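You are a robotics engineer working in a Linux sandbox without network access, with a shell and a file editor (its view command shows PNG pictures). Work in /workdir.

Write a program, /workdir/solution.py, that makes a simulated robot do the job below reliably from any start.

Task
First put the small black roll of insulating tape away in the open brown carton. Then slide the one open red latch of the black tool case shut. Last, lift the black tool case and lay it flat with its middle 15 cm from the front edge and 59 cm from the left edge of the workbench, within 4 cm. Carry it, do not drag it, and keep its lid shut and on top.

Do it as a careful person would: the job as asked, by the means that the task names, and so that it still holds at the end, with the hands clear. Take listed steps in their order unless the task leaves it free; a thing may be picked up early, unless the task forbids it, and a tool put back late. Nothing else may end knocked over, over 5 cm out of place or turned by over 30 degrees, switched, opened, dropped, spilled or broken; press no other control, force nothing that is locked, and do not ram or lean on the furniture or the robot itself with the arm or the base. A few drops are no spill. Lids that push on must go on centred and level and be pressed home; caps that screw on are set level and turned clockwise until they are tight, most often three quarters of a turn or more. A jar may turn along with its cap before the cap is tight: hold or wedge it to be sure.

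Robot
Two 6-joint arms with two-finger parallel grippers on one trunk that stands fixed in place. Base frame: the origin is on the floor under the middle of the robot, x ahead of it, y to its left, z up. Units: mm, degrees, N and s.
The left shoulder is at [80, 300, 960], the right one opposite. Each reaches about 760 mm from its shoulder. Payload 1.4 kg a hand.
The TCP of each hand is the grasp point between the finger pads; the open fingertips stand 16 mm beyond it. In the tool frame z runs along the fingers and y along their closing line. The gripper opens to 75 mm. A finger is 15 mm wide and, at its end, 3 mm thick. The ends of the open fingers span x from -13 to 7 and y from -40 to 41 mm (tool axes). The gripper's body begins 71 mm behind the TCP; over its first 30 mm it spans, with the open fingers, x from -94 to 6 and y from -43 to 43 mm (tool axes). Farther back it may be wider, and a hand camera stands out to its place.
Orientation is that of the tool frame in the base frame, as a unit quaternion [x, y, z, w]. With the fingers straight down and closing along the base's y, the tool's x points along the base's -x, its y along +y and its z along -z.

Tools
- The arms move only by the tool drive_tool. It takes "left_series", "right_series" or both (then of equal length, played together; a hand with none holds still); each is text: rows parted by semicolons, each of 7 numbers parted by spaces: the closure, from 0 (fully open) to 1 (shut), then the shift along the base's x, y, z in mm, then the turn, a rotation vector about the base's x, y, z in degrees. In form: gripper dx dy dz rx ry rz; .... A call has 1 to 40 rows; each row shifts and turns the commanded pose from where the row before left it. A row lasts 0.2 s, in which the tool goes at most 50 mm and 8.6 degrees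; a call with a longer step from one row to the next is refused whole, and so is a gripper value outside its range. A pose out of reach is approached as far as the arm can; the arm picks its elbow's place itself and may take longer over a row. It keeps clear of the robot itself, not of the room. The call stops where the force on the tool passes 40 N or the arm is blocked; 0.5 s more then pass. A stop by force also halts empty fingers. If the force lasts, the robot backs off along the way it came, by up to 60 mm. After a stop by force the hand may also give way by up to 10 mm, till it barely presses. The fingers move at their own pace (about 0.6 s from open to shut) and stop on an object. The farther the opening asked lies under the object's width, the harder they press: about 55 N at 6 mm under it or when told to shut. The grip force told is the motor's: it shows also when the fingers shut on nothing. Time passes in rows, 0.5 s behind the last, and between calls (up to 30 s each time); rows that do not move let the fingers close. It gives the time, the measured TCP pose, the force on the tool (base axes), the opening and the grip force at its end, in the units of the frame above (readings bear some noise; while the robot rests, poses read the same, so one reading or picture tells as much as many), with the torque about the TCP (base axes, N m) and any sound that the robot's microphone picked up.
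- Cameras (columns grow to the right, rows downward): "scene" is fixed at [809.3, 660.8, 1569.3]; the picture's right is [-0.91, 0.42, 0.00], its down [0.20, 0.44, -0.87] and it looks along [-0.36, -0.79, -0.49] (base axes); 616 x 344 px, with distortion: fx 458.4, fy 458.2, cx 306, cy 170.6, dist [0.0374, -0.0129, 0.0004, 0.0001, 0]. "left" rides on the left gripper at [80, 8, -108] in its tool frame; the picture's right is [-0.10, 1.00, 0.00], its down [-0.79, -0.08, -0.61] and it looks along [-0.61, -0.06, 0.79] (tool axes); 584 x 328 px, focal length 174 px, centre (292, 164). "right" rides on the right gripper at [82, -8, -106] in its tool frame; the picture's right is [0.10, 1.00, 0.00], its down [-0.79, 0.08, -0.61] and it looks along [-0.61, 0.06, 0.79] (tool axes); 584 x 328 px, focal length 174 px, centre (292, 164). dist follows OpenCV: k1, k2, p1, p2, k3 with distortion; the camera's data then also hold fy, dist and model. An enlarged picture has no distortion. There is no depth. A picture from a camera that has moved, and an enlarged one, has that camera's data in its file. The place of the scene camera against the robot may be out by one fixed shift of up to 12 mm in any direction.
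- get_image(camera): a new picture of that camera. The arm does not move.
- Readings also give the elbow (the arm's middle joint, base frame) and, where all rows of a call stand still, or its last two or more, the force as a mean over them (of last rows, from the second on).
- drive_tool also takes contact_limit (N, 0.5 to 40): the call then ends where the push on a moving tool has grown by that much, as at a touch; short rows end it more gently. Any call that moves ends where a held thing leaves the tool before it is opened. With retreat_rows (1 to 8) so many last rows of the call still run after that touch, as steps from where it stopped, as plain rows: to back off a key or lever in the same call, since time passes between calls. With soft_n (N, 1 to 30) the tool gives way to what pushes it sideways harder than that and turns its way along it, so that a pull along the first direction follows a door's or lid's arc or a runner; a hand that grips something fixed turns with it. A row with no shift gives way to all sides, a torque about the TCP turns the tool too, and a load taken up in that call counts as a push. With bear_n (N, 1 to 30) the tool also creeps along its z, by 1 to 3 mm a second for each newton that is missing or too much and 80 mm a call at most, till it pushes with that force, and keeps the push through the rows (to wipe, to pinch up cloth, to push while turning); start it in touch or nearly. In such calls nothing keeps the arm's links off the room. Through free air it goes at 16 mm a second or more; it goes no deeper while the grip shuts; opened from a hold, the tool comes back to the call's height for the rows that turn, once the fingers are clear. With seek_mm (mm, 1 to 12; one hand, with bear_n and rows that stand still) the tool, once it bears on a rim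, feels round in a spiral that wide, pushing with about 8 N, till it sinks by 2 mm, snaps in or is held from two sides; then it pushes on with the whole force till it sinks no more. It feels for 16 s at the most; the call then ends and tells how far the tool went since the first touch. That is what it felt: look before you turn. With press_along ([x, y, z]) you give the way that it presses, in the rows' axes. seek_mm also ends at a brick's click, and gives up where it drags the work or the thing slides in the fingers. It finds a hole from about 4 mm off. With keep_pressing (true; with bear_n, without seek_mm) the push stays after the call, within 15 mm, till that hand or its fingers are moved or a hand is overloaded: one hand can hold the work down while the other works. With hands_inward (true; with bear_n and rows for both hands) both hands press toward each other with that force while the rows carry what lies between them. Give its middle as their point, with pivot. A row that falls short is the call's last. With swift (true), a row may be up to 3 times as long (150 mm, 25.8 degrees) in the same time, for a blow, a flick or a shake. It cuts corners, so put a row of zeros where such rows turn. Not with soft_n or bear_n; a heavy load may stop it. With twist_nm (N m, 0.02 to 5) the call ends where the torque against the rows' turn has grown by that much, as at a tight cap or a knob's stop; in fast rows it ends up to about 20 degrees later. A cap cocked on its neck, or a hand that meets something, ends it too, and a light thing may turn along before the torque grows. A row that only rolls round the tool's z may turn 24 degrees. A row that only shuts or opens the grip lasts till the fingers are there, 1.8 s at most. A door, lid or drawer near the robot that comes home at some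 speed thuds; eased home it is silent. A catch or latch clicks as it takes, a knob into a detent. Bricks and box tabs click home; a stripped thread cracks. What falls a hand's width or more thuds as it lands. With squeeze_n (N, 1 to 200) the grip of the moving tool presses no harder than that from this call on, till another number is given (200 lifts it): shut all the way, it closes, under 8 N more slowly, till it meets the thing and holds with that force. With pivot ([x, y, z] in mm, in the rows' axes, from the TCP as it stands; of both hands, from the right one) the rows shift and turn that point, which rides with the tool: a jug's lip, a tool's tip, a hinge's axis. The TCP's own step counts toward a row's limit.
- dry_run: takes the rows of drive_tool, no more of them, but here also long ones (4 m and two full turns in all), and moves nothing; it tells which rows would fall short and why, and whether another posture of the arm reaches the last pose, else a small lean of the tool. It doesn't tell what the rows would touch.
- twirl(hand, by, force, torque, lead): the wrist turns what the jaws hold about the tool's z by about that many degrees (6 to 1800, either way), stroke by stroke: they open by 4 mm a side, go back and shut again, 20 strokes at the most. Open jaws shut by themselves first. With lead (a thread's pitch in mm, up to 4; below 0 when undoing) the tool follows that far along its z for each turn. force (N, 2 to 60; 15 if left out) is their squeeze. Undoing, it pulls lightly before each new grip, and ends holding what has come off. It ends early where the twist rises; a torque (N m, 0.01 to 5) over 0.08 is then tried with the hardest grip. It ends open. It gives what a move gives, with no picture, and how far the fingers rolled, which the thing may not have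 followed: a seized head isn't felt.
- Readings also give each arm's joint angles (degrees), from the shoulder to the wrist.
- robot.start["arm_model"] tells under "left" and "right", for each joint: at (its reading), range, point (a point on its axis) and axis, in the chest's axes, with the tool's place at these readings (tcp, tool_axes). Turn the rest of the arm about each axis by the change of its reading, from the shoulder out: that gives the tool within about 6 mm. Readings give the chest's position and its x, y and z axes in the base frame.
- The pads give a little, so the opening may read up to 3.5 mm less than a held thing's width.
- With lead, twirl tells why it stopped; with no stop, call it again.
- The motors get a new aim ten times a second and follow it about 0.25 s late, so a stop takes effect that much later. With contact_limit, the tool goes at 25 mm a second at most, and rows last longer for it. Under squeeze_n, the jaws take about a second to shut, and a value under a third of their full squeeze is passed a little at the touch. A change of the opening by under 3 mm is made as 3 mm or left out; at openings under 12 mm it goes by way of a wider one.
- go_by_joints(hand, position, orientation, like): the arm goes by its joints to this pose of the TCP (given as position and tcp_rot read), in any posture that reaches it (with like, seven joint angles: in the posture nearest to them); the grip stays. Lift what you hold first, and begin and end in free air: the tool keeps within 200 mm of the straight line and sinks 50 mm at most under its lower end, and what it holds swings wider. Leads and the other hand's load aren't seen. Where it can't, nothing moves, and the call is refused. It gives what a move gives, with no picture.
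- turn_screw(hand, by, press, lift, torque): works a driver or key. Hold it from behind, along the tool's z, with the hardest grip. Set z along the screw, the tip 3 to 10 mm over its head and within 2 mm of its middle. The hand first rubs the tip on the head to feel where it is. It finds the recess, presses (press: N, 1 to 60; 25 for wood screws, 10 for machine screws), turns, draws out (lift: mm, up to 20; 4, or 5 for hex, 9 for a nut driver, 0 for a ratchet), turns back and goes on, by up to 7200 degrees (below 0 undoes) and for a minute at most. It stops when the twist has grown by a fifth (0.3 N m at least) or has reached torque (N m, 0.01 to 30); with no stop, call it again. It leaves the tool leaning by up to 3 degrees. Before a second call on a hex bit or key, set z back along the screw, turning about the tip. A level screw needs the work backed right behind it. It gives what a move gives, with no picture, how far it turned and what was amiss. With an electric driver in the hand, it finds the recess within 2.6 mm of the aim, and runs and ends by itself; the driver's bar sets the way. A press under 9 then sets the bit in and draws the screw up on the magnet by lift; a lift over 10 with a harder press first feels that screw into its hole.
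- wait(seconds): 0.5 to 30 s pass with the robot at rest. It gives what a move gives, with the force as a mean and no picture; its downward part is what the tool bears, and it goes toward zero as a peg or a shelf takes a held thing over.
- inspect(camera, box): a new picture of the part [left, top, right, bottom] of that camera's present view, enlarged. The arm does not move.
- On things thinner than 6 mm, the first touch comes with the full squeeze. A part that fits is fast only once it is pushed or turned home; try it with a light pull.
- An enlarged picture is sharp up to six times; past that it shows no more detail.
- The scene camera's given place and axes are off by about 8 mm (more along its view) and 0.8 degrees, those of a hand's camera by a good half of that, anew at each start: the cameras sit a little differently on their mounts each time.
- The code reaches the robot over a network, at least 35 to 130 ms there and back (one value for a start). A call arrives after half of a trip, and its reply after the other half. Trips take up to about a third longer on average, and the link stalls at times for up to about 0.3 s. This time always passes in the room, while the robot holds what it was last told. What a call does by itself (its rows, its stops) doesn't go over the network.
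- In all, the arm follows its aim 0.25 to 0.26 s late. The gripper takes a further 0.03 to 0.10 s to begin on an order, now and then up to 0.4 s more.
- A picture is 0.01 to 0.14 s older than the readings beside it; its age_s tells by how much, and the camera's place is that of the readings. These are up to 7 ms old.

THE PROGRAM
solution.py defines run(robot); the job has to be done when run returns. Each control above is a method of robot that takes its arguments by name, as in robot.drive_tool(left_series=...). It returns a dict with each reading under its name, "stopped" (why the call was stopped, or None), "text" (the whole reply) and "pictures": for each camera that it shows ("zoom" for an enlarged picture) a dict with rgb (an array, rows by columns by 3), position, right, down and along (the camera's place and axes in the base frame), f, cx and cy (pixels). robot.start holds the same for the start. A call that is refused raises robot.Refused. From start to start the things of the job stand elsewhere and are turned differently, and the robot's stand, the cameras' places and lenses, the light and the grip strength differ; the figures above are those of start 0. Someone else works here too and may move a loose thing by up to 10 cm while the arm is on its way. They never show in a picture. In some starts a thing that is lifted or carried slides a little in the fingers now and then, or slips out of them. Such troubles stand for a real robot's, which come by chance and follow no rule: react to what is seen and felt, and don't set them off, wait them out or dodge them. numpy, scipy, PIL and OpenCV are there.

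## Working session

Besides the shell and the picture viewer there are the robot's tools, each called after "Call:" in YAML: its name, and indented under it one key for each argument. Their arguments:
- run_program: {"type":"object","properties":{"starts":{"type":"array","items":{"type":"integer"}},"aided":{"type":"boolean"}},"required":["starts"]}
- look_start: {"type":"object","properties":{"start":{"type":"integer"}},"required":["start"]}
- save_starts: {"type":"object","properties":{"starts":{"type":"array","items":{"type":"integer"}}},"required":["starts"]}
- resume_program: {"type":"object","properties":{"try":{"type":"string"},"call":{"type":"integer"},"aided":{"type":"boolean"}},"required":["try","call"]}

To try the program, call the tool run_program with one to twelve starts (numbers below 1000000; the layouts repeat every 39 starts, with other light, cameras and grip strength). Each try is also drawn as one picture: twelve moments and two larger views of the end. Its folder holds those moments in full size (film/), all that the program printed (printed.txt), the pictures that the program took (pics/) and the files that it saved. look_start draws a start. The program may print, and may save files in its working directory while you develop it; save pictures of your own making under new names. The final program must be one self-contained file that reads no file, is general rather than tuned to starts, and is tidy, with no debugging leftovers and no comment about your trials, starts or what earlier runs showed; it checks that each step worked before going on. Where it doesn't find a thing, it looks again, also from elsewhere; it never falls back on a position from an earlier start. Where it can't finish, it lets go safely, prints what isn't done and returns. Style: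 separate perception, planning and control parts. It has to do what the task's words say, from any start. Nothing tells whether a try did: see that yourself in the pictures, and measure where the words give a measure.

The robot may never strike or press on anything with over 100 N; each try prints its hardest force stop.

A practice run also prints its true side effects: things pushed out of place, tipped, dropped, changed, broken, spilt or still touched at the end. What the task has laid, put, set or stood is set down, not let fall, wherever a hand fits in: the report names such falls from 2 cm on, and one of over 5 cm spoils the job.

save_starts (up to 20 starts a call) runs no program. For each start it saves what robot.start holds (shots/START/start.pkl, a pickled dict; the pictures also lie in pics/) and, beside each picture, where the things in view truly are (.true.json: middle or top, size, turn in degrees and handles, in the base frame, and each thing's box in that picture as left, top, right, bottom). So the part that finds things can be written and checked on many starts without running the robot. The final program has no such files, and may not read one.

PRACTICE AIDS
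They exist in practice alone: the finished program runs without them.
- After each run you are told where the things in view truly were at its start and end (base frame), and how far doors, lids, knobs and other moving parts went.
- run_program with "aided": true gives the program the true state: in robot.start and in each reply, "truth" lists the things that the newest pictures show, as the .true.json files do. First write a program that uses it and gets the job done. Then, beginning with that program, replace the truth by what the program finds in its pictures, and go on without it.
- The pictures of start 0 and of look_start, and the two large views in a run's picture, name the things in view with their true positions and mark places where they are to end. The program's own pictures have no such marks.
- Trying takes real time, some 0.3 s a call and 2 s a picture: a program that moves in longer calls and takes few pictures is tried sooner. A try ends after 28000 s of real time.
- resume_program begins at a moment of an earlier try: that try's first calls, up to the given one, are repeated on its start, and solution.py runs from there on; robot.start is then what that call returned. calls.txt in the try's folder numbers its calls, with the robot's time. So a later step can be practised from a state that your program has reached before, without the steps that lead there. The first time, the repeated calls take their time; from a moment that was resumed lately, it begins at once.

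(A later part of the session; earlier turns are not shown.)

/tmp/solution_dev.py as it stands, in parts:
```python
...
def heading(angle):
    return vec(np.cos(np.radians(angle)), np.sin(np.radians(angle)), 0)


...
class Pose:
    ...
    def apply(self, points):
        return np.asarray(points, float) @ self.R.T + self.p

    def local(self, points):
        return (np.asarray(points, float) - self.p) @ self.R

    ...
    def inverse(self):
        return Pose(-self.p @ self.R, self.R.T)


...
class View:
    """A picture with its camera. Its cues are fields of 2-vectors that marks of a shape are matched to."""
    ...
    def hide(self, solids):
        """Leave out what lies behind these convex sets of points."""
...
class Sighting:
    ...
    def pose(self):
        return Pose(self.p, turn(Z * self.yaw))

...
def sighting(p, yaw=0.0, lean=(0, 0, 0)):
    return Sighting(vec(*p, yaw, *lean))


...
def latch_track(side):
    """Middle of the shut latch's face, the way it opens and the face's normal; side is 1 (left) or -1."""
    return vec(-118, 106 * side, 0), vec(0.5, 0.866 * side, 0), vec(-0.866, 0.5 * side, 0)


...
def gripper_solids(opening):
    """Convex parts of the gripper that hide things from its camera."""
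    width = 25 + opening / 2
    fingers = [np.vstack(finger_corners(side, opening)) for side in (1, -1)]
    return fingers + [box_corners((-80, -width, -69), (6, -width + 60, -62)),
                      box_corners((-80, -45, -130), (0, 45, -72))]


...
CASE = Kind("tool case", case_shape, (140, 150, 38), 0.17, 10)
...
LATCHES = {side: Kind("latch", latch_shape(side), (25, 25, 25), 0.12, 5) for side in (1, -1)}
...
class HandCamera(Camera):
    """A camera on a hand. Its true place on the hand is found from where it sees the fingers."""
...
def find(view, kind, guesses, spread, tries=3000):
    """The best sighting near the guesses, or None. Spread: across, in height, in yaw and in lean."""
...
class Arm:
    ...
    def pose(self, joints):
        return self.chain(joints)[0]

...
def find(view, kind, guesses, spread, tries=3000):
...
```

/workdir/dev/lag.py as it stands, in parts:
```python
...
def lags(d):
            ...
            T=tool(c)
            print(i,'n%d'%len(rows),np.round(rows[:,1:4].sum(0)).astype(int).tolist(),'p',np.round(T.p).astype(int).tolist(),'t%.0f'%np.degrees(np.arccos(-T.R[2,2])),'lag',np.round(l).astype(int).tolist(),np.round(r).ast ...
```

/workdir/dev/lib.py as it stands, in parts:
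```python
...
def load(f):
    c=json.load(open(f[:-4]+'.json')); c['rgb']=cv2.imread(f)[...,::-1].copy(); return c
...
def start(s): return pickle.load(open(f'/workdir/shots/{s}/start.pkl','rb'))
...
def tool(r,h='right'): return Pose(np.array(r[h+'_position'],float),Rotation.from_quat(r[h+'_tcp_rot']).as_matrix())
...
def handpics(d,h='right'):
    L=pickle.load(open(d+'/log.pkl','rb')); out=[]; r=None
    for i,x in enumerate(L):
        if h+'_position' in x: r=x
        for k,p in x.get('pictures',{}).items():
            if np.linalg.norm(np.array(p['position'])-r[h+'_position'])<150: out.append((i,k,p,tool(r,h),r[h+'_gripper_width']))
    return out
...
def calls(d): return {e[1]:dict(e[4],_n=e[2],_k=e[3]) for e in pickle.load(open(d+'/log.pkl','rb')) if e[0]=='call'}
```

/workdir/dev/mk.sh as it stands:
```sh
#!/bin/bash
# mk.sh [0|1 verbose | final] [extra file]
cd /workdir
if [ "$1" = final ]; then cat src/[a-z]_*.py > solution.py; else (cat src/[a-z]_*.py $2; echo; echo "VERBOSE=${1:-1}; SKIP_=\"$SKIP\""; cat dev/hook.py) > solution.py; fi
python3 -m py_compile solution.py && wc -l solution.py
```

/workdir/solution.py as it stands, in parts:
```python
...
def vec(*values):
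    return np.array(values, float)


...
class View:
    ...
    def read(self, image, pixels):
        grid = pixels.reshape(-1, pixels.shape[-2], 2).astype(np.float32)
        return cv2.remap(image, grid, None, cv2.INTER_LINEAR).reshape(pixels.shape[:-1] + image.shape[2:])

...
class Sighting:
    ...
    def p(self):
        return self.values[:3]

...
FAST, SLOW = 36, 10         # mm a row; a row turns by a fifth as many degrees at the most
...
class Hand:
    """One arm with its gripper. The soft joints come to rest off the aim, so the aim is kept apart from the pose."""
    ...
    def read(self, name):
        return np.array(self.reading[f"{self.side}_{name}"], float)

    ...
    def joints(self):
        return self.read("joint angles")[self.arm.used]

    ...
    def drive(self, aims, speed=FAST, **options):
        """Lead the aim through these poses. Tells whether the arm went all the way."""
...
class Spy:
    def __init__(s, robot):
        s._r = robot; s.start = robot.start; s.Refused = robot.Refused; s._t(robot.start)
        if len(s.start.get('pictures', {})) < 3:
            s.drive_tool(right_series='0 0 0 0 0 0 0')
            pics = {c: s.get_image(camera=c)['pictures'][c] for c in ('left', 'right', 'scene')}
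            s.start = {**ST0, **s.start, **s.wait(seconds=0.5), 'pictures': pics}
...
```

View /workdir/pics/a.png

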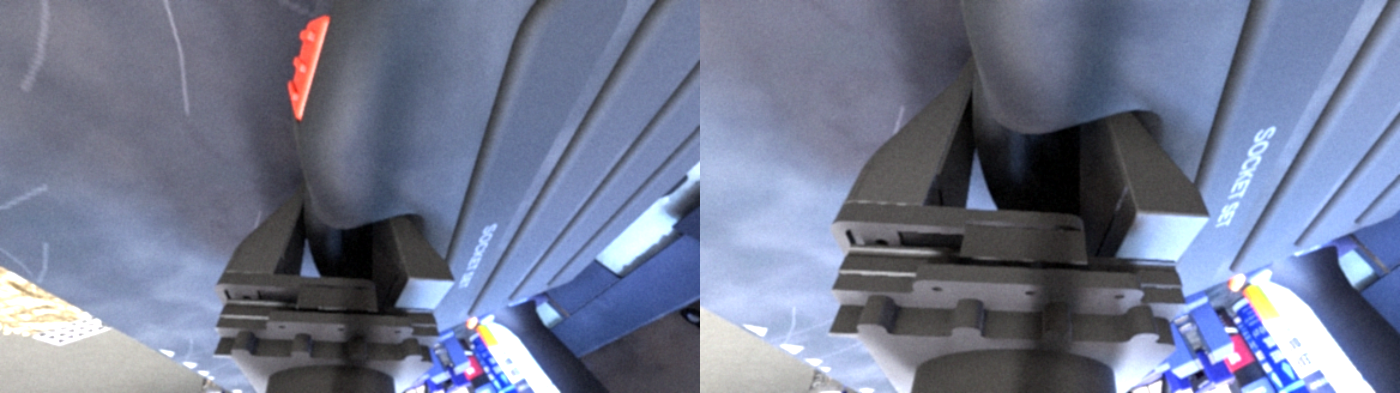

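View /workdir/runs/048_start99/film.png

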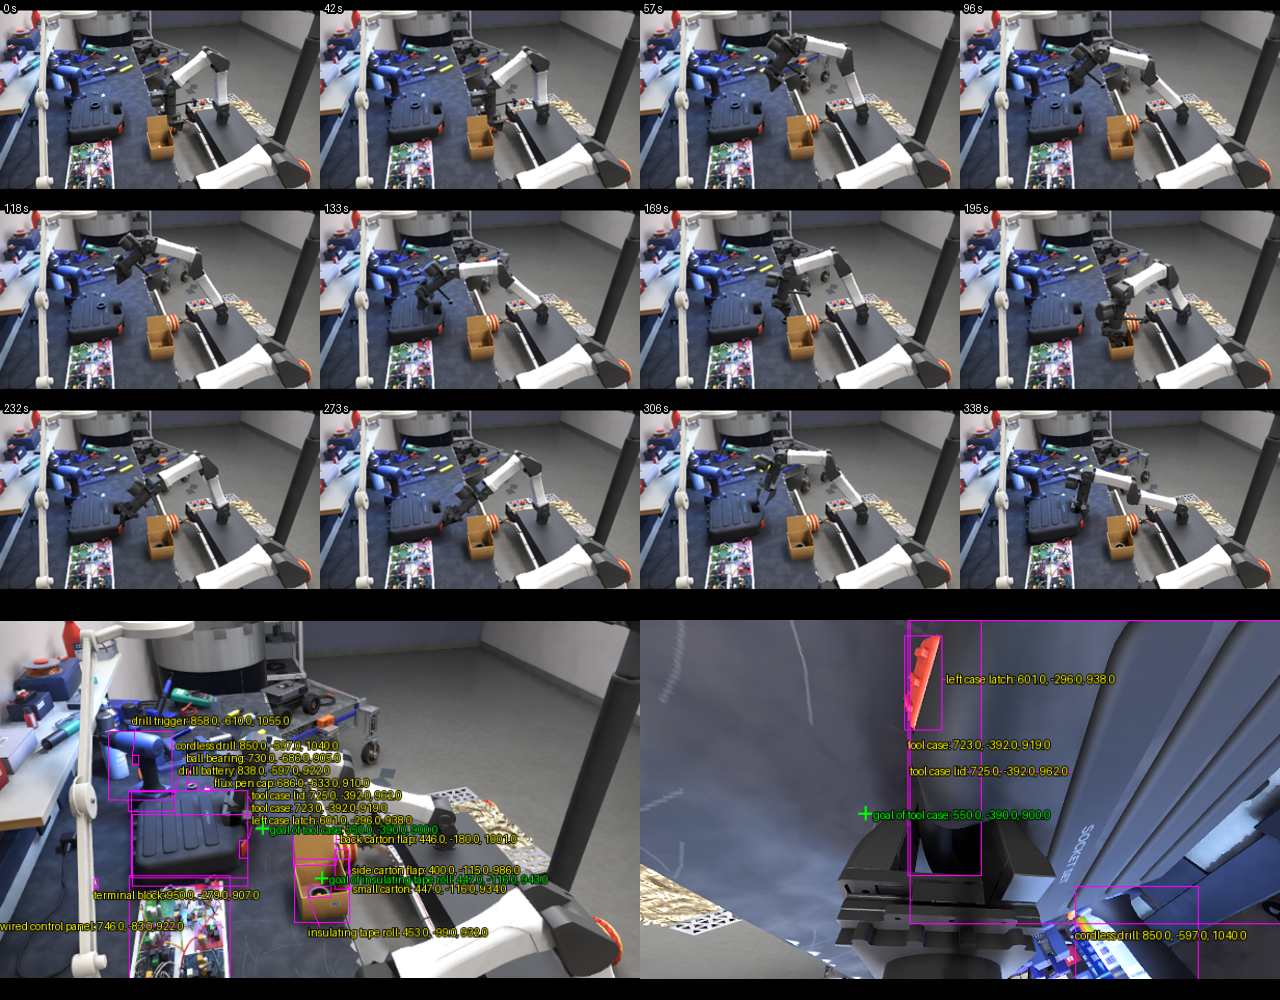

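```bash
cd /workdir && python3 - <<'EOF'
exec(open('/workdir/dev/lib.py').read())
C=calls('/workdir/runs/046_start99')
rows=C[151]['_k']['right_series']; print(rows)
open('/workdir/solution.py','w').write('''
import cv2, numpy as np
ROWS=%r.split('; ')
def show(t,r): print(t, r['clock'], r['right_position'], np.delete(r['right_joint angles'],2).tolist(), r['right_ft_force'], r['right_wrist_torque'], [k for k in r if 'reach' in k])
def run(robot):
    for i,row in enumerate(ROWS):
        show(i, robot.drive_tool(right_series=row))
        if i>=3:
            show(' w', robot.wait(seconds=0.5))
            c=robot.get_image(camera='right')
            print([ (t['centre'],t['yaw']) for t in c['truth'] if t['name']=='tool case'])
    show(' w', robot.wait(seconds=2))
'''%rows)
EOF
```

```text
0.413 1.242 0.754 -9.117 -0.228 1.584 -0.030; 0.413 1.242 0.754 -9.117 -0.228 1.584 -0.030; 0.413 1.242 0.754 -9.117 -0.228 1.584 -0.030; 0.413 1.242 0.754 -9.117 -0.228 1.584 -0.030; 0.413 1.242 0.754 -9.117 -0.228 1.584 -0.030; 0.413 1.242 0.754 -9.117 -0.228 1.584 -0.030; 0.413 1.242 0.754 -9.117 -0.228 1.584 -0.030
```

Call:
resume_program:
  try: "046_start99"
  call: 150
  aided: true

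```text
start 99: the program ran to its end; ended at 347 s after 16 calls; force stops 0; side effects: none; picture: runs/049_start99/film.png
truly, at the start (base frame, mm): insulating tape roll middle [720.0, -420.0, 984.0], turned -90.0 degrees; small carton middle [447.0, -116.0, 934.0], turned 179.0 degrees; left case latch middle [611.0, -258.0, 938.0], slid to 26.0 (shut 0.0, open 26.0); tool case middle [713.0, -385.0, 919.0], turned -90.0 degrees; workbench top top [730.0, -660.0, 900.0], turned -90.0 degrees; back carton flap middle [446.0, -180.0, 1001.0], turned to -0.0 degrees (shut -100.0, open 104.0); side carton flap middle [400.0, -115.0, 986.0], turned to 0.0 degrees (shut -130.0, open 80.0); cable scrap middle [672.0, 471.0, 904.0], turned -50.0 degrees; right case latch middle [598.0, -489.0, 938.0], slid to 0.0 (shut 0.0, open 26.0); cable scrap middle [733.0, 490.0, 904.0], turned -90.0 degrees; tool case lid middle [715.0, -385.0, 962.0], turned to -0.0 degrees (shut 0.0, open 175.0)
truly, at the end (base frame, mm): insulating tape roll middle [453.0, -99.0, 932.0], turned -93.0 degrees; small carton middle [447.0, -116.0, 934.0], turned 179.0 degrees; left case latch middle [602.0, -298.0, 938.0], slid to -0.0 (shut 0.0, open 26.0); tool case middle [725.0, -393.0, 919.0], turned -86.0 degrees; workbench top top [730.0, -660.0, 900.0], turned -90.0 degrees; tool case lid middle [726.0, -393.0, 962.0], turned to -0.0 degrees (shut 0.0, open 175.0); back carton flap middle [446.0, -180.0, 1001.0], turned to -0.0 degrees (shut -100.0, open 104.0); wired control panel middle [746.0, -83.0, 922.0], turned -90.0 degrees; drill battery middle [838.0, -597.0, 922.0], turned -123.0 degrees; cable scrap middle [672.0, 471.0, 904.0], turned -50.0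 degrees; ball bearing middle [730.0, -686.0, 905.0], turned -90.0 degrees; side carton flap middle [400.0, -115.0, 986.0], turned to 0.0 degrees (shut -130.0, open 80.0); cordless drill middle [850.0, -597.0, 1040.0], turned -123.0 degrees; terminal block middle [950.0, -279.0, 907.0], turned -72.0 degrees; drill trigger middle [858.0, -610.0, 1055.0], slid to -0.0 (shut 0.0, open 8.0); cable scrap middle [733.0, 490.0, 904.0], turned -90.0 degrees
truly, parts that move: left case latch slides from 0 (shut) to 26 (open) mm: 26 at the start, -0 to 26 on the way, -0 at the end; back carton flap turns from -100 (shut) to 104 (open) degrees: -0 at the start, -0 to -0 on the way, -0 at the end; side carton flap turns from -130 (shut) to 80 (open) degrees: 0 at the start, 0 to 0 on the way, 0 at the end; right case latch slides from 0 (shut) to 26 (open) mm: 0 at the start, 0 to 0 on the way, 0 at the end; tool case lid turns from 0 (shut) to 175 (open) degrees: -0 at the start, -0 to -0 on the way, -0 at the end; lamp upper arm turns from -30 (shut) to 50 (open) degrees: -0 at the start, -0 to -0 on the way, -0 at the end; lamp lower arm turns from -3 (shut) to 45 (open) degrees: -0 at the start, -0 to -0 on the way, -0 at the end; lamp swivel turns from -100 (shut) to 5 (open) degrees: -0 at the start, -0 to -0 on the way, -0 at the end
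0 335.2 [593.4, -371.9, 979.3] [-13.7, 46.7, 43.1, 70.7, 85.5, 88.7] [-11.8, 2.1, -4.4] [0.04, -0.08, 0.07] []
1 336.2 [595.2, -370.3, 969.6] [-13.3, 49.7, 39.3, 73.1, 86.2, 88.7] [8.0, -1.9, 4.1] [0.08, 0.08, 0.05] []
2 337.0 [596.7, -369.7, 962.6] [-13.1, 51.9, 36.5, 74.8, 86.6, 88.7] [-12.6, 2.4, -4.1] [0.05, -0.08, 0.07] []
3 337.7 [599.0, -370.4, 955.6] [-12.8, 55.2, 31.4, 77.8, 87.5, 89.0] [-0.8, -0.4, 0.7] [0.02, -0.03, -0.06] []
 w 338.8 [598.2, -370.2, 954.0] [-12.8, 55.3, 31.5, 77.9, 87.5, 89.1] [-6.3, 0.5, -1.6] [0.01, -0.08, 0.04] []
[([721.0, -392.0, 919.0], -86.0)]
4 339.6 [600.3, -369.9, 941.0] [-12.7, 59.2, 26.6, 80.5, 87.9, 89.1] [-10.1, 2.8, -2.4] [0.01, -0.1, -0.01] []
 w 340.6 [600.6, -369.7, 941.7] [-12.7, 59.2, 26.5, 80.5, 87.9, 89.1] [-8.9, 1.7, -3.1] [0.0, -0.1, 0.05] []
[([721.0, -392.0, 919.0], -86.0)]
5 341.4 [621.8, -373.3, 940.0] [-12.2, 62.9, 20.5, 78.6, 88.8, 89.2] [-7.2, 1.5, -3.4] [-0.09, -0.75, 0.07] []
 w 342.4 [622.7, -373.3, 930.5] [-12.2, 64.9, 18.6, 79.4, 88.8, 89.0] [-8.4, 1.2, -4.2] [-0.22, -0.94, 0.04] []
[([725.0, -393.0, 919.0], -86.0)]
6 343.4 [623.4, -373.5, 931.8] [-12.2, 64.6, 19.0, 79.0, 88.8, 89.2] [-9.9, 1.7, -2.9] [-0.17, -0.85, 0.02] ['right hand out of reach, approached as far as the arm can']
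 w 344.5 [623.5, -373.5, 932.1] [-12.2, 64.6, 19.0, 79.0, 88.8, 89.2] [-5.3, 0.0, -3.0] [-0.18, -0.78, 0.06] []
[([725.0, -393.0, 919.0], -86.0)]
 w 347.1 [623.5, -373.4, 932.0] [-12.2, 64.6, 19.0, 79.0, 88.8, 89.2] [-4.5, 1.2, -2.5] [-0.13, -0.81, 0.06] []
```

```bash
cd /workdir && cp /tmp/solution_dev.py solution.py; python3 - <<'EOF'
import cv2,glob,numpy as np
fs=sorted(glob.glob('/workdir/runs/049_start99/pics/*right.png'))[-4:]
print(fs)
ims=[cv2.resize(cv2.imread(f)[0:260,150:430],None,fx=2.4,fy=2.4,interpolation=cv2.INTER_CUBIC) for f in fs]
cv2.imwrite('/workdir/pics/a.png',np.clip(np.vstack([np.hstack(ims[:2]),np.hstack(ims[2:])])*1.7,0,255).astype(np.uint8))
EOF
```

```text
['/workdir/runs/049_start99/pics/184_right.png', '/workdir/runs/049_start99/pics/187_right.png', '/workdir/runs/049_start99/pics/190_right.png', '/workdir/runs/049_start99/pics/194_right.png']
```

View /workdir/pics/a.png

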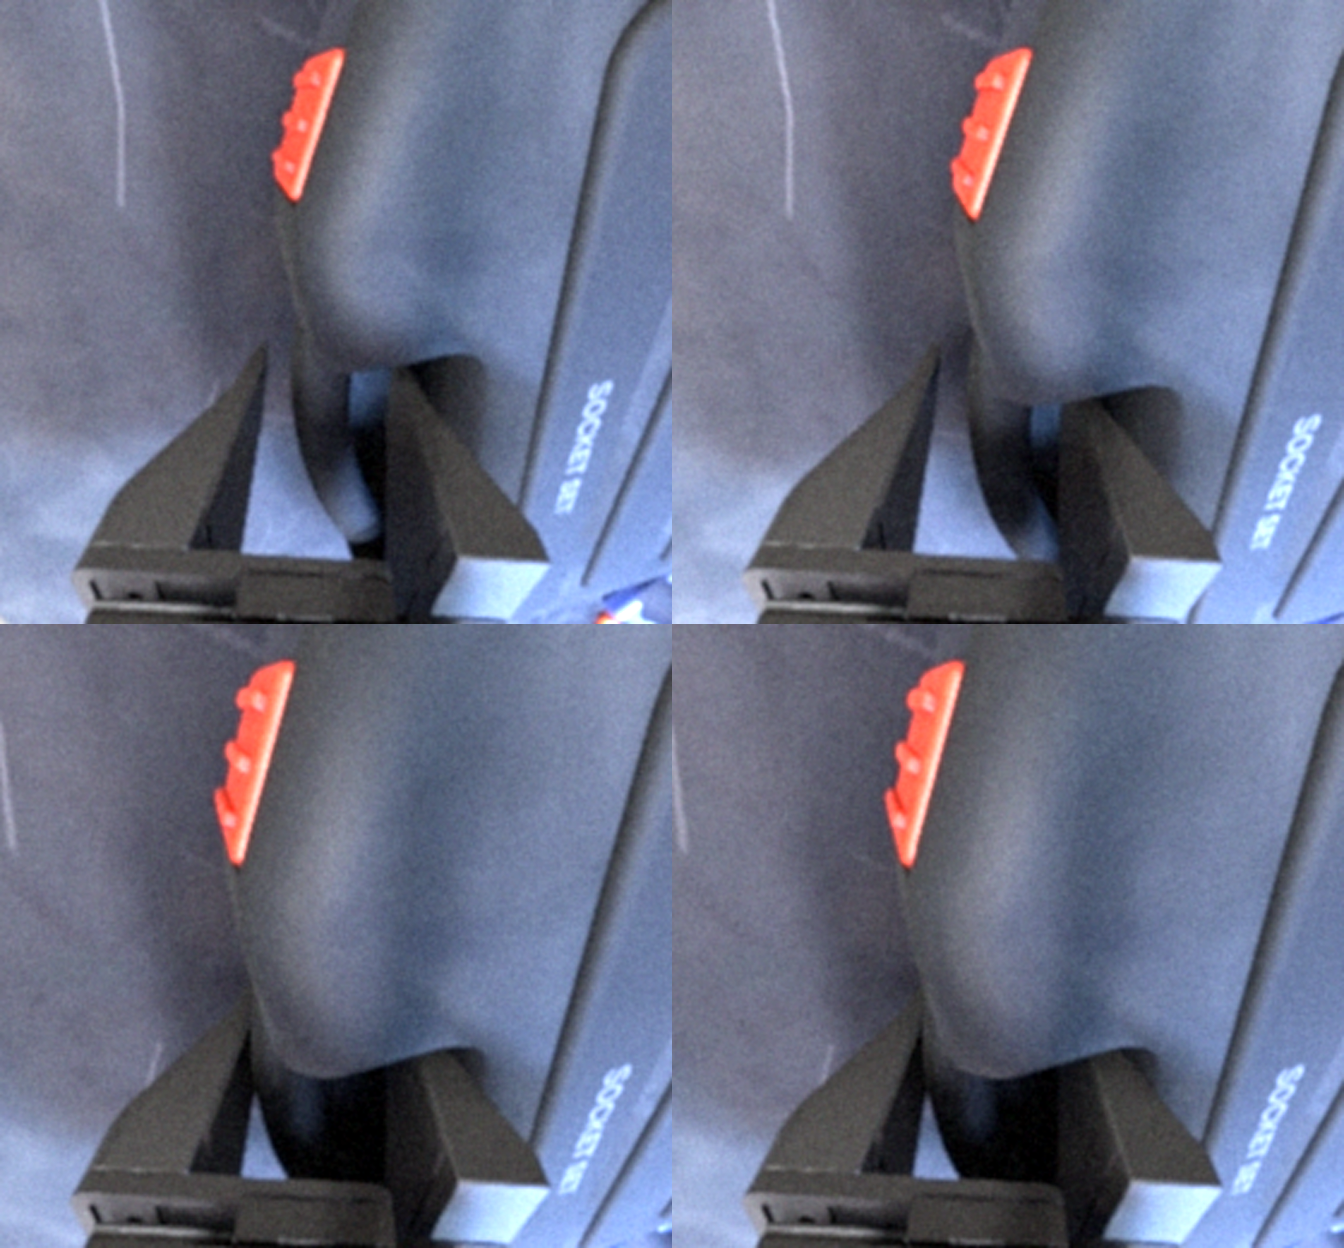

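```bash
cd /workdir && sed -n 1,110p src/d_cameras.py
```

```text
# ======================================================================================================
# Perception: the cameras
# ======================================================================================================
@dataclass(frozen=True)
class Kind:
    name: str
    shape: callable
    half: tuple             # of a box round it
    least_match: float
    blur: float


CASE = Kind("tool case", case_shape, (140, 150, 38), 0.17, 10)
CARTON = Kind("carton", carton_shape, (110, 110, 130), 0.21, 8)
TAPE = Kind("tape", tape_shape, (45, 45, 25), 0.3, 5)
LATCHES = {side: Kind("latch", latch_shape(side), (25, 25, 25), 0.12, 5) for side in (1, -1)}
BENCH_CORNER = Kind("workbench's corner", bench_corner_shape, (250, 330, 30), 0.3, 7)
SURE_MATCH = 0.33


class Camera:
    """A camera that stands still."""

    def __init__(self, robot, name):
        self.robot, self.name = robot, name
        self.lens = View(robot.start["pictures"][name])

    def picture(self, points=None):
        """A new picture, enlarged round the points where they fill only a part of it."""
        if points is not None:
            pixels = np.clip(self.lens.project(points), 0, self.lens.size)
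            share = max((np.ptp(pixels, axis=0) / self.lens.size).max(), 1 / 6)
            if share < 0.85:
                size = share * self.lens.size
                low = np.clip((pixels.min(axis=0) + pixels.max(axis=0) - size) / 2, 0, self.lens.size - size)
                box = [int(edge) for edge in (*low, *(low + size))]
                return self.robot.inspect(camera=self.name, box=box)["pictures"]["zoom"]
        return self.robot.get_image(camera=self.name)["pictures"][self.name]

    def view(self, points=None):
        return View(self.picture(points))

    def view_of(self, kind, place, doubt):
        reach = vec(*kind.half) + 1.5 * doubt * vec(1, 1, 0.3)
        return self.view(place + box_corners(-reach, reach))


class HandCamera(Camera):
    """A camera on a hand. Its true place on the hand is found from where it sees the fingers."""

    def __init__(self, robot, hand):
        super().__init__(robot, hand.side)
        self.hand = hand
        self.given_mount = self.mount = hand.pose.inverse() @ self.lens.camera
        self.mount_match = 0.0
        self.calibrate(robot.start["pictures"][self.name])

    def calibrate(self, picture=None):
        view, shape = View(picture or self.picture()), fingers_shape(self.hand.opening)
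        view.camera, view.pivot = self.given_mount, self.given_mount.p
        best = best_fits(view, shape, [sighting((0, 0, 0))], (4, 4, 4, 0, 0.3, 0.3, 0.3), blur_mm=3)[0]
        if best.match > self.mount_match:
            self.mount, self.mount_match = view.seen_pose(best.values).inverse() @ self.given_mount, best.match

    def view(self, points=None):
        self.lens.camera = self.hand.pose @ self.mount
        view = View(self.picture(points))
        tool = view.camera @ self.given_mount.inverse()
        view.camera, view.pivot = tool @ self.mount, tool.p
        view.hide([tool.apply(solid) for solid in gripper_solids(self.hand.opening)])
        return view


def find(view, kind, guesses, spread, tries=3000):
    """The best sighting near the guesses, or None. Spread: across, in height, in yaw and in lean."""
    across, height, yaw, lean = spread
    fits = best_fits(view, kind.shape, guesses, (across, across, height, yaw, lean, lean, lean), tries, kind.blur)
    if kind.name == CARTON.name:
        fits = [replace(fit, match=fit.match + (carton_overlap(view, fit) - 0.9) / 2) for fit in fits]
    best = max(fits, key=lambda fit: fit.match)
    return best if best.match >= kind.least_match else None


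def find_widely(view, kind, last, height_spread, lean_spread):
    """The carton or the case, wherever it may have been moved to from its last sighting."""
    if kind is CARTON:
        places = [place for place in brown_patches(view, last.p[2] + 50) if np.linalg.norm(place - last.p) < 250]
        return find_carton_at(view, places, last.p[2], (20, height_spread, 8, lean_spread), last.lean)
    guesses = [sighting(last.p + vec(x, y, 0), last.yaw, last.lean) for x, y in product((-50, 50), repeat=2)]
    return find(view, kind, guesses, (35, height_spread, 10, lean_spread), 6000)


def find_again(view, kind, last, spread):
    """A sighting near the last one. Where that is weak or has shifted, a wide search may find a better one."""
    near = find(view, kind, [last], spread)
    if near and near.match > SURE_MATCH and np.linalg.norm(near.p - last.p) < 15:
        return near
    far, lead = find_widely(view, kind, last, spread[1], spread[3]), 0.12 if last.match else 0.02
    return far if far and (not near or far.match > near.match + lead) else near


def find_carton_at(view, places, height, spread, lean=(0, 0, 0)):
    guesses = [sighting((*place[:2], height), yaw, lean) for place in places[:3] for yaw in range(0, 360, 20)]
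    return find(view, CARTON, guesses, spread, 400) if guesses else None


def tape_guesses(around, case_height, lean=(0, 0, 0)):
    """The tape near that place, on the case's lid or on the bench."""
    return [sighting((*around[:2], case_height + level + TAPE_HALF_HEIGHT), 0, lean)
            for level in (CASE_HALF[2], -CASE_HALF[2])]
```

```bash
cd /workdir && cat > /tmp/q4.py <<'EOF'
exec(open('/workdir/dev/lib.py').read())
st=start(99)
class H:
    side='right'; opening=75.0; pose=tool(st)
class Rb: start=st
eye=HandCamera(Rb,H); H.opening=44.5
last=sighting((726.6,-401.6,939.4),0.6,(-1.6,-1.9,0))
for f in sorted(glob.glob('/workdir/runs/049_start99/pics/*right.png'))[-4:]:
    v=View(load(f)); T=v.camera@eye.given_mount.inverse(); v.camera,v.pivot=T@eye.mount,T.p
    v.hide([T.apply(s) for s in gripper_solids(44.5)])
    s=find(v,replace(CASE,least_match=-1),[last],(10,10,2,2),6000); l=find(v,LATCHES[1],[sighting(s.pose.apply(latch_track(1)[0]),s.yaw,s.lean)],(6,6,.5,.5))
    print(np.round(T.p),s.values,'%.2f'%s.match, 'hand in case',np.round(s.pose.local(T.p)), l and l.values)
EOF
python3 /tmp/q4.py
```

```text
[ 599. -370.  954.] [ 727.  -402.8  940.2    0.5   -2.2   -1.8   -0.2] 0.30 hand in case [-127.   34.   14.] [ 603.  -296.4  939.6    0.6   -2.1   -1.6   -0.1]
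[ 602. -370.  942.] [ 725.8 -405.1  943.5   -0.1   -3.3   -1.3   -1.1] 0.29 hand in case [-124.   35.   -2.] [ 604.  -296.7  941.    -0.1   -3.3   -1.3   -1. ]
[ 624. -373.  931.] [ 708.9 -407.   937.3    1.3   -1.4   -2.7    0. ] 0.33 hand in case [-84.  36.  -6.] [ 603.8 -312.1  940.9    1.3   -1.3   -2.6   -0.1]
[ 625. -374.  932.] [ 710.1 -407.2  938.     1.5   -1.3   -3.     0.2] 0.32 hand in case [-84.  36.  -6.] [ 604.9 -311.8  941.5    1.5   -1.2   -2.9    0.1]
```

```bash
cd /workdir && cat > /tmp/exp.py <<'EOF'

def _exp(robot):
    h = Hand(robot, 'right')
    def show(t): print(t, np.round(h.pose.p).astype(int).tolist(), h.joints.tolist(), h.reading['right_ft_force'], h.reading['right_wrist_torque'], [k for k in h.reading if 'reach' in k])
    h.closure = 0.413; h.aim = h.pose
    for q in ((40, 47, 68), (45, 31.4, 77.8), (49.9, 26.5, 80.8), (52, 23, 82.5), (54, 20, 84), (55, 18, 85), (56, 16, 86)):
        h.drive([h.arm.pose(vec(-12.8, *q, 88, 89))], SLOW); show(q)
def run(robot): _exp(Spy(robot))
EOF
dev/mk.sh 0 >/dev/null; cat /tmp/exp.py >> solution.py; sed -i "s/right_series='0 0 0 0 0 0 0'/right_series='0.413 0 0 0 0 0 0'/" solution.py
```

```text
(no output)
```

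Call:
resume_program:
  try: "046_start99"
  call: 150
  aided: false

```text
start 99: the program ran to its end; ended at 343 s after 12 calls; force stops 0; side effects: none; picture: runs/050_start99/film.png
truly, at the start (base frame, mm): insulating tape roll middle [720.0, -420.0, 984.0], turned -90.0 degrees; small carton middle [447.0, -116.0, 934.0], turned 179.0 degrees; left case latch middle [611.0, -258.0, 938.0], slid to 26.0 (shut 0.0, open 26.0); tool case middle [713.0, -385.0, 919.0], turned -90.0 degrees; workbench top top [730.0, -660.0, 900.0], turned -90.0 degrees; back carton flap middle [446.0, -180.0, 1001.0], turned to -0.0 degrees (shut -100.0, open 104.0); side carton flap middle [400.0, -115.0, 986.0], turned to 0.0 degrees (shut -130.0, open 80.0); cable scrap middle [672.0, 471.0, 904.0], turned -50.0 degrees; right case latch middle [598.0, -489.0, 938.0], slid to 0.0 (shut 0.0, open 26.0); cable scrap middle [733.0, 490.0, 904.0], turned -90.0 degrees; tool case lid middle [715.0, -385.0, 962.0], turned to -0.0 degrees (shut 0.0, open 175.0)
truly, at the end (base frame, mm): insulating tape roll middle [453.0, -99.0, 932.0], turned -93.0 degrees; small carton middle [447.0, -116.0, 934.0], turned 179.0 degrees; left case latch middle [599.0, -297.0, 938.0], slid to 0.0 (shut 0.0, open 26.0); tool case middle [721.0, -392.0, 919.0], turned -86.0 degrees; workbench top top [730.0, -660.0, 900.0], turned -90.0 degrees; tool case lid middle [722.0, -392.0, 962.0], turned to -0.0 degrees (shut 0.0, open 175.0); back carton flap middle [446.0, -180.0, 1001.0], turned to -0.0 degrees (shut -100.0, open 104.0); flux pen cap middle [686.0, -633.0, 910.0], turned 99.0 degrees; cordless drill middle [850.0, -597.0, 1040.0], turned -123.0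 degrees; cable scrap middle [672.0, 471.0, 904.0], turned -50.0 degrees; side carton flap middle [400.0, -115.0, 986.0], turned to 0.0 degrees (shut -130.0, open 80.0); drill battery middle [838.0, -597.0, 922.0], turned -123.0 degrees; wired control panel middle [746.0, -83.0, 922.0], turned -90.0 degrees; drill trigger middle [858.0, -610.0, 1055.0], slid to -0.0 (shut 0.0, open 8.0); ball bearing middle [730.0, -686.0, 905.0], turned -90.0 degrees; terminal block middle [950.0, -279.0, 907.0], turned -72.0 degrees
truly, parts that move: left case latch slides from 0 (shut) to 26 (open) mm: 26 at the start, 0 to 26 on the way, 0 at the end; back carton flap turns from -100 (shut) to 104 (open) degrees: -0 at the start, -0 to -0 on the way, -0 at the end; side carton flap turns from -130 (shut) to 80 (open) degrees: 0 at the start, 0 to 0 on the way, 0 at the end; right case latch slides from 0 (shut) to 26 (open) mm: 0 at the start, 0 to 0 on the way, 0 at the end; tool case lid turns from 0 (shut) to 175 (open) degrees: -0 at the start, -0 to -0 on the way, -0 at the end; drill trigger slides from 0 (shut) to 8 (open) mm: -0 at the start, -0 to -0 on the way, -0 at the end
(40, 47, 68) [590, -369, 1006] [-12.8, 41.9, 46.1, 68.9, 87.7, 89.2] [-2.4, 0.4, -3.4] [0.04, -0.05, 0.04] []
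(45, 31.4, 77.8) [593, -370, 1048] [-12.8, 46.8, 27.8, 79.7, 87.9, 89.2] [-8.8, 1.2, -5.7] [0.04, -0.09, 0.04] []
(49.9, 26.5, 80.8) [600, -372, 1027] [-12.8, 51.0, 24.3, 81.0, 88.1, 89.2] [-8.6, 2.3, -3.7] [-0.06, -0.19, 0.05] []
(52, 23, 82.5) [606, -373, 1026] [-12.8, 52.1, 23.0, 80.4, 88.1, 89.2] [-7.6, 2.0, -4.5] [-0.07, -0.32, 0.02] []
(54, 20, 84) [617, -376, 1026] [-12.8, 54.9, 18.3, 80.2, 88.1, 89.2] [-5.5, 1.5, -0.9] [-0.13, -0.65, 0.02] []
(55, 18, 85) [617, -376, 1026] [-12.8, 54.9, 18.3, 80.1, 88.1, 89.2] [-2.7, 0.6, -1.2] [-0.14, -0.59, 0.04] []
(56, 16, 86) [617, -376, 1026] [-12.8, 54.9, 18.3, 80.1, 88.1, 89.2] [-2.1, 0.8, -1.5] [-0.14, -0.59, -0.02] []
```

```bash
cd /workdir && cat > /tmp/exp.py <<'EOF'

def _exp(robot):
    h = Hand(robot, 'right')
    def show(t): print(t, np.round(h.pose.p).astype(int).tolist(), h.joints.tolist(), h.reading['right_wrist_torque'], [v for k, v in h.reading.items() if 'reach' in k])
    def raw(rows):
        h.reading = robot.drive_tool(right_series='; '.join('0.413 ' + r for r in rows))
    h.closure = 0.413; h.aim = h.pose
    home = h.arm.pose(vec(-12.8, 32, 50, 60, 88, 0))
    h.drive([home]); show('home')
    raw(['20 0 0 0 0 0'] * 6 + ['-20 0 0 0 0 0'] * 6); show('out and back in one call')
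    h.reading = robot.go_by_joints(hand='right', position=home.p.tolist(), orientation=Rotation.from_matrix(home.R).as_quat().tolist()); show('home')
    raw(['20 0 0 0 0 0'] * 6); show('out')
    raw(['-20 0 0 0 0 0'] * 6); show('back')
    h.reading = robot.go_by_joints(hand='right', position=home.p.tolist(), orientation=Rotation.from_matrix(home.R).as_quat().tolist()); show('home')
    h.aim = home
    for q in ((10, 70, 86, 88, 0), (10, 70, 70, 88, 0), (10, 70, 86, 88, 90), (10, 70, 70, 88, 90), (30, 35, 86, 88, 90), (30, 35, 70, 88, 90), (30, 35, 86, 88, 0), (30, 35, 70, 88, 0), (30, 35, 86, 88, -90), (30, 35, 70, 88, -90), (45, 30, 86, 88, 90), (45, 30, 70, 88, 90)):
        h.drive([h.arm.pose(vec(-12.8, *q))]); show(q)
    a = h.aim
    h.drive([h.arm.pose(vec(-12.8, 45, 30, 94, 88, 90))]); show('over')
    raw(['0 0 0 0 0 0'] * 2); show('still')
    h.aim = h.arm.pose(vec(-12.8, 45, 30, 94, 88, 90)); h.drive([a]); show('back as if kept')
def run(robot): _exp(Spy(robot))
EOF
dev/mk.sh 0 >/dev/null; cat /tmp/exp.py >> solution.py; sed -i "s/right_series='0 0 0 0 0 0 0'/right_series='0.413 0 0 0 0 0 0'/" solution.py
```

```text
(no output)
```

Call:
resume_program:
  try: "046_start99"
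  call: 150
  aided: false

```text
start 99: the program ran to its end; ended at 369 s after 26 calls; force stops 0; side effects: none; picture: runs/051_start99/film.png
truly, at the start (base frame, mm): insulating tape roll middle [720.0, -420.0, 984.0], turned -90.0 degrees; small carton middle [447.0, -116.0, 934.0], turned 179.0 degrees; left case latch middle [611.0, -258.0, 938.0], slid to 26.0 (shut 0.0, open 26.0); tool case middle [713.0, -385.0, 919.0], turned -90.0 degrees; workbench top top [730.0, -660.0, 900.0], turned -90.0 degrees; back carton flap middle [446.0, -180.0, 1001.0], turned to -0.0 degrees (shut -100.0, open 104.0); side carton flap middle [400.0, -115.0, 986.0], turned to 0.0 degrees (shut -130.0, open 80.0); cable scrap middle [672.0, 471.0, 904.0], turned -50.0 degrees; right case latch middle [598.0, -489.0, 938.0], slid to 0.0 (shut 0.0, open 26.0); cable scrap middle [733.0, 490.0, 904.0], turned -90.0 degrees; tool case lid middle [715.0, -385.0, 962.0], turned to -0.0 degrees (shut 0.0, open 175.0)
truly, at the end (base frame, mm): insulating tape roll middle [453.0, -99.0, 932.0], turned -93.0 degrees; small carton middle [447.0, -116.0, 934.0], turned 179.0 degrees; left case latch middle [599.0, -297.0, 938.0], slid to 0.0 (shut 0.0, open 26.0); tool case middle [721.0, -392.0, 919.0], turned -86.0 degrees; workbench top top [730.0, -660.0, 900.0], turned -90.0 degrees; right case latch middle [614.0, -505.0, 938.0], slid to 0.0 (shut 0.0, open 26.0); tool case lid middle [722.0, -392.0, 962.0], turned to -0.0 degrees (shut 0.0, open 175.0); cable scrap middle [672.0, 471.0, 904.0], turned -50.0 degrees; flux pen middle [691.0, -601.0, 910.0], turned 138.0 degrees; back carton flap middle [446.0, -180.0, 1001.0], turned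 to -0.0 degrees (shut -100.0, open 104.0); flux pen cap middle [686.0, -633.0, 910.0], turned 99.0 degrees; cordless drill middle [850.0, -597.0, 1040.0], turned -123.0 degrees; magnifier lamp head middle [756.0, -632.0, 1403.0], turned to -0.0 degrees (shut -40.0, open 40.0); drill trigger middle [858.0, -610.0, 1055.0], slid to -0.0 (shut 0.0, open 8.0); lamp upper arm middle [880.0, -391.0, 1316.0], turned to -0.0 degrees (shut -30.0, open 50.0); cable scrap middle [733.0, 490.0, 904.0], turned -90.0 degrees
truly, parts that move: left case latch slides from 0 (shut) to 26 (open) mm: 26 at the start, 0 to 26 on the way, 0 at the end; back carton flap turns from -100 (shut) to 104 (open) degrees: -0 at the start, -0 to -0 on the way, -0 at the end; side carton flap turns from -130 (shut) to 80 (open) degrees: 0 at the start, 0 to 0 on the way, 0 at the end; right case latch slides from 0 (shut) to 26 (open) mm: 0 at the start, 0 to 0 on the way, 0 at the end; tool case lid turns from 0 (shut) to 175 (open) degrees: -0 at the start, -0 to -0 on the way, -0 at the end; drill trigger slides from 0 (shut) to 8 (open) mm: -0 at the start, -0 to -0 on the way, -0 at the end; lamp upper arm turns from -30 (shut) to 50 (open) degrees: -0 at the start, -0 to -0 on the way, -0 at the end; lamp lower arm turns from -3 (shut) to 45 (open) degrees: -0 at the start, -0 to -0 on the way, -0 at the end
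] []
 #9 out of reach [-5.4, 1.1, -3.1]
out [591, -408, 1068] [-12.0, 48.5, 19.8, 72.2, 88.5, 0.5] [-0.01, -0.06, 0.06] ["row 2 (row 2: the arm can't take that pose from this posture; short by 7.0 mm and 0.0 degrees)"]
back [469, -405, 1062] [-15.5, 9.7, 80.8, 51.6, 86.6, -2.0] [0.03, 0.06, -0.07] []
home [556, -407, 1066] [-13.0, 31.1, 50.7, 59.3, 87.7, -0.2] [-0.02, -0.09, 0.08] []
(10, 70, 86, 88, 0) [367, -364, 1076] [-12.9, 10.4, 69.9, 85.8, 87.7, -0.1] [0.02, -0.02, 0.0] []
(10, 70, 70, 88, 0) [429, -379, 1090] [-13.1, 10.4, 69.6, 70.8, 87.8, -0.2] [-0.03, -0.02, -0.03] []
(10, 70, 86, 88, 90) [418, -332, 1088] [-13.0, 10.4, 69.9, 85.9, 88.3, 89.7] [-0.09, -0.05, -0.05] []
(10, 70, 70, 88, 90) [475, -346, 1116] [-13.1, 10.4, 69.0, 71.1, 87.9, 89.7] [0.0, 0.08, -0.1] []
(30, 35, 86, 88, 90) [523, -354, 1138] [-12.8, 29.0, 36.7, 84.9, 88.0, 90.0] [0.02, -0.07, 0.05] []
(30, 35, 70, 88, 90) [573, -366, 1181] [-12.9, 30.2, 33.7, 71.1, 87.9, 89.9] [-0.08, -0.1, -0.03] []
 #18 out of reach [5.6, -2.4, 2.1]
(30, 35, 86, 88, 0) [526, -384, 1138] [-15.0, 37.0, 21.8, 83.6, 83.6, 29.6] [-0.07, -0.39, 0.04] ['row 9 (row 9: joint 4 at its end (1 is at the shoulder); short by 3.0 mm and 4.0 degrees)']
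(30, 35, 70, 88, 0) [520, -399, 1145] [-12.3, 28.7, 35.5, 73.4, 89.8, 1.0] [0.07, 0.05, -0.05] []
(30, 35, 86, 88, -90) [490, -436, 1128] [-11.5, 21.0, 51.6, 77.6, 91.0, -88.4] [0.05, 0.07, -0.06] []
(30, 35, 70, 88, -90) [539, -448, 1173] [-11.7, 20.6, 51.4, 61.9, 91.4, -88.7] [0.08, 0.12, -0.02] []
 #22 out of reach [4.4, -0.4, 2.9]
(45, 30, 86, 88, 90) [544, -432, 1146] [-12.8, 12.3, 71.8, 50.6, 83.7, -117.3] [0.04, 0.07, -0.05] ['row 5 (row 5: joint 6 at its end (1 is at the shoulder); short by 5.0 mm and 7.0 degrees)']
 #23 out of reach [1.4, 0.2, 0.7]
(45, 30, 70, 88, 90) [543, -431, 1146] [-12.8, 12.0, 72.1, 50.4, 83.7, -117.3] [0.02, 0.05, -0.02] ['row 1 (row 1: joint 6 at its end (1 is at the shoulder); short by 5.0 mm and 7.0 degrees)']
 #24 out of reach [4.3, -0.5, 1.9]
over [543, -430, 1146] [-12.7, 12.0, 72.2, 50.4, 83.7, -117.3] [0.02, 0.07, -0.04] ['row 1 (row 1: joint 6 at its end (1 is at the shoulder); short by 6.0 mm and 7.0 degrees)']
still [543, -430, 1146] [-12.7, 12.0, 72.2, 50.4, 83.7, -117.3] [-0.01, 0.07, -0.03] []
 #26 out of reach [-2.7, -0.4, -2.4]
back as if kept [546, -454, 1181] [-9.6, 38.2, 17.7, 79.3, 100.2, -70.9] [-0.01, -0.04, 0.04] ["row 8 (row 8: the arm can't take that pose from this posture; short by 6.0 mm and 6.0 degrees)"]
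```

```bash
cd /workdir && cat > /tmp/q5.py <<'EOF'
exec(open('/workdir/dev/lib.py').read())
import os
for d in sorted(glob.glob('/workdir/runs/04[0-6]_start*')):
    if not os.path.exists(d+'/log.pkl'): continue
    C=calls(d)
    for i,c in C.items():
        for k,v in c.items():
            if 'out of reach' in k or (k=='stopped' and v): 
                print(d[-12:],i,'n',len(c['_k'].get('right_series',c['_k'].get('left_series','')).split(';')),k[:5],np.round(c['right_position']).astype(int).tolist(),'w',c['right_gripper_width'],v[:110].replace('(1 is at the shoulder)',''))
EOF
python3 /tmp/q5.py
```

```text
s/043_start6 38 n 21 right [608, -315, 1115] w 0.0 row 20 (row 20: the arm can't take that pose from this posture; short by 3.0 mm and 2.0 degrees)
s/043_start8 128 n 2 stopp [456, -298, 942] w 20.5 stopped in row 2 (right hand): the force on the tool passed its limit at 40 N (the readings are from after the
/044_start73 133 n 3 stopp [532, -344, 1014] w 0.0 stopped in row 3 (right hand): the held thing left the tool; the commanded pose is now the measured one
/044_start73 150 n 3 stopp [526, -337, 991] w 0.0 stopped in row 3 (right hand): the held thing left the tool; the commanded pose is now the measured one
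/045_start90 36 n 4 stopp [406, -340, 924] w 66.0 stopped in row 1 (right hand): the force on the tool passed its limit at 40 N (the readings are from after the
/045_start91 46 n 24 right [608, -285, 1104] w 0.0 row 23 (row 23: the arm can't take that pose from this posture; short by 6.0 mm and 4.0 degrees)
046_start103 202 n 2 right [491, -32, 1009] w 13.1 row 1 (row 1: joint 4 at its end ; short by 4.0 mm and 2.0 degrees)
046_start103 204 n 1 right [491, -31, 994] w 13.1 row 1 (row 1: joint 4 at its end ; short by 4.0 mm and 1.0 degrees)
046_start103 207 n 1 right [493, -32, 968] w 13.1 row 1 (row 1: joint 4 at its end ; short by 4.0 mm and 1.0 degrees)
/046_start99 179 n 7 right [614, -369, 945] w 44.5 row 7 (row 7: the arm can't take that pose from this posture; short by 5.0 mm and 1.0 degrees)
/046_start99 180 n 3 right [623, -371, 928] w 44.3 row 3 (row 3: joint 4 at its end ; short by 7.0 mm and 2.0 degrees)
```

```bash
cd /workdir && cat > /tmp/q6.py <<'EOF'
__name__='x'
exec(open('/workdir/dev/lag.py').read())
import os
for d in sorted(glob.glob('/workdir/runs/04[0-6]_start*')):
    if not os.path.exists(d+'/log.pkl'): continue
    L=lags(d); out=[]
    for i,(c,rows,l,r) in L.items():
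        q=np.delete(c['right_joint angles'],2); pl=r@heading(q[0]+90)
        if q[3]>76 and pl>1.8 and rows[0,0]>=0 and not (17<c['right_gripper_width']<24 and rows[0,0]==1):
            out.append('%d:q%.0f/%.0f l%.1f z%d w%.0f'%(i,q[2],q[3],pl,c['right_position'][2],c['right_gripper_width']))
    if out: print(d[-12:],' | '.join(out[:9]))
EOF
python3 /tmp/q6.py
```

```text
s/043_start4 14:q16/80 l2.0 z1109 w75
/044_start67 108:q34/80 l1.8 z918 w44 | 109:q35/80 l1.9 z918 w44
046_start103 58:q38/81 l2.2 z997 w13 | 59:q38/81 l3.0 z997 w13 | 61:q37/81 l5.1 z964 w13 | 62:q39/81 l5.6 z956 w13 | 95:q36/81 l4.2 z1011 w13 | 96:q37/82 l5.3 z994 w13 | 97:q38/82 l5.3 z991 w13 | 98:q38/82 l5.4 z994 w13 | 100:q37/81 l7.1 z977 w13
/046_start99 139:q20/80 l6.5 z946 w44 | 151:q20/78 l9.6 z955 w45 | 164:q25/79 l3.5 z942 w44 | 165:q23/80 l5.5 z927 w44 | 166:q21/78 l2.5 z932 w44 | 182:q24/81 l2.1 z925 w44
```

```bash
cd /workdir && cat dev/ed.py && cat src/a_head.py
```

```text
def sub(p,a,b):
    p='/workdir/src/'+p; s=open(p).read(); assert s.count(a)==1,(p,a,s.count(a)); open(p,'w').write(s.replace(a,b))
def between(p,a,b,new):
    p='/workdir/src/'+p; s=open(p).read(); i=s.index(a); j=s.index(b,i) if b else len(s); open(p,'w').write(s[:i]+new+s[j:])
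"""Put the tape away in the carton, slide the open latch shut and carry the tool case to its place.

Units are mm, degrees, N and s. Places are in the robot's base frame unless a name says otherwise.
The parts are: geometry, perception, planning, control and the job itself.
"""
from contextlib import contextmanager, suppress
from dataclasses import dataclass, replace
from itertools import chain, islice, product

import cv2
import numpy as np
from scipy.spatial.transform import Rotation

# ======================================================================================================
# Geometry
# ======================================================================================================
X, Y, Z = np.eye(3)


def vec(*values):
    return np.array(values, float)


def unit(v):
    return v / np.maximum(np.linalg.norm(v, axis=-1, keepdims=True), 1e-9)


def turn(rotvec):
    """The rotation matrix (or matrices) of a rotation vector in degrees."""
    return Rotation.from_rotvec(np.radians(rotvec)).as_matrix()


def rotvec_of(matrix):
    return np.degrees(Rotation.from_matrix(matrix).as_rotvec())


def wrapped(angle):
    return (angle + 180) % 360 - 180


def bearing(v):
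    return np.degrees(np.arctan2(v[1], v[0]))


def heading(angle):
    return vec(np.cos(np.radians(angle)), np.sin(np.radians(angle)), 0)


@dataclass(frozen=True)
class Pose:
    p: np.ndarray
    R: np.ndarray

    def apply(self, points):
        return np.asarray(points, float) @ self.R.T + self.p

    def local(self, points):
        return (np.asarray(points, float) - self.p) @ self.R

    def shifted(self, shift):
        return Pose(self.p + shift, self.R)

    def backed(self, distance):
        """The pose drawn back along its own z."""
        return self.shifted(-distance * self.R[:, 2])

    def __matmul__(self, other):
        return Pose(self.apply(other.p), self.R @ other.R)

    def inverse(self):
        return Pose(-self.p @ self.R, self.R.T)
```

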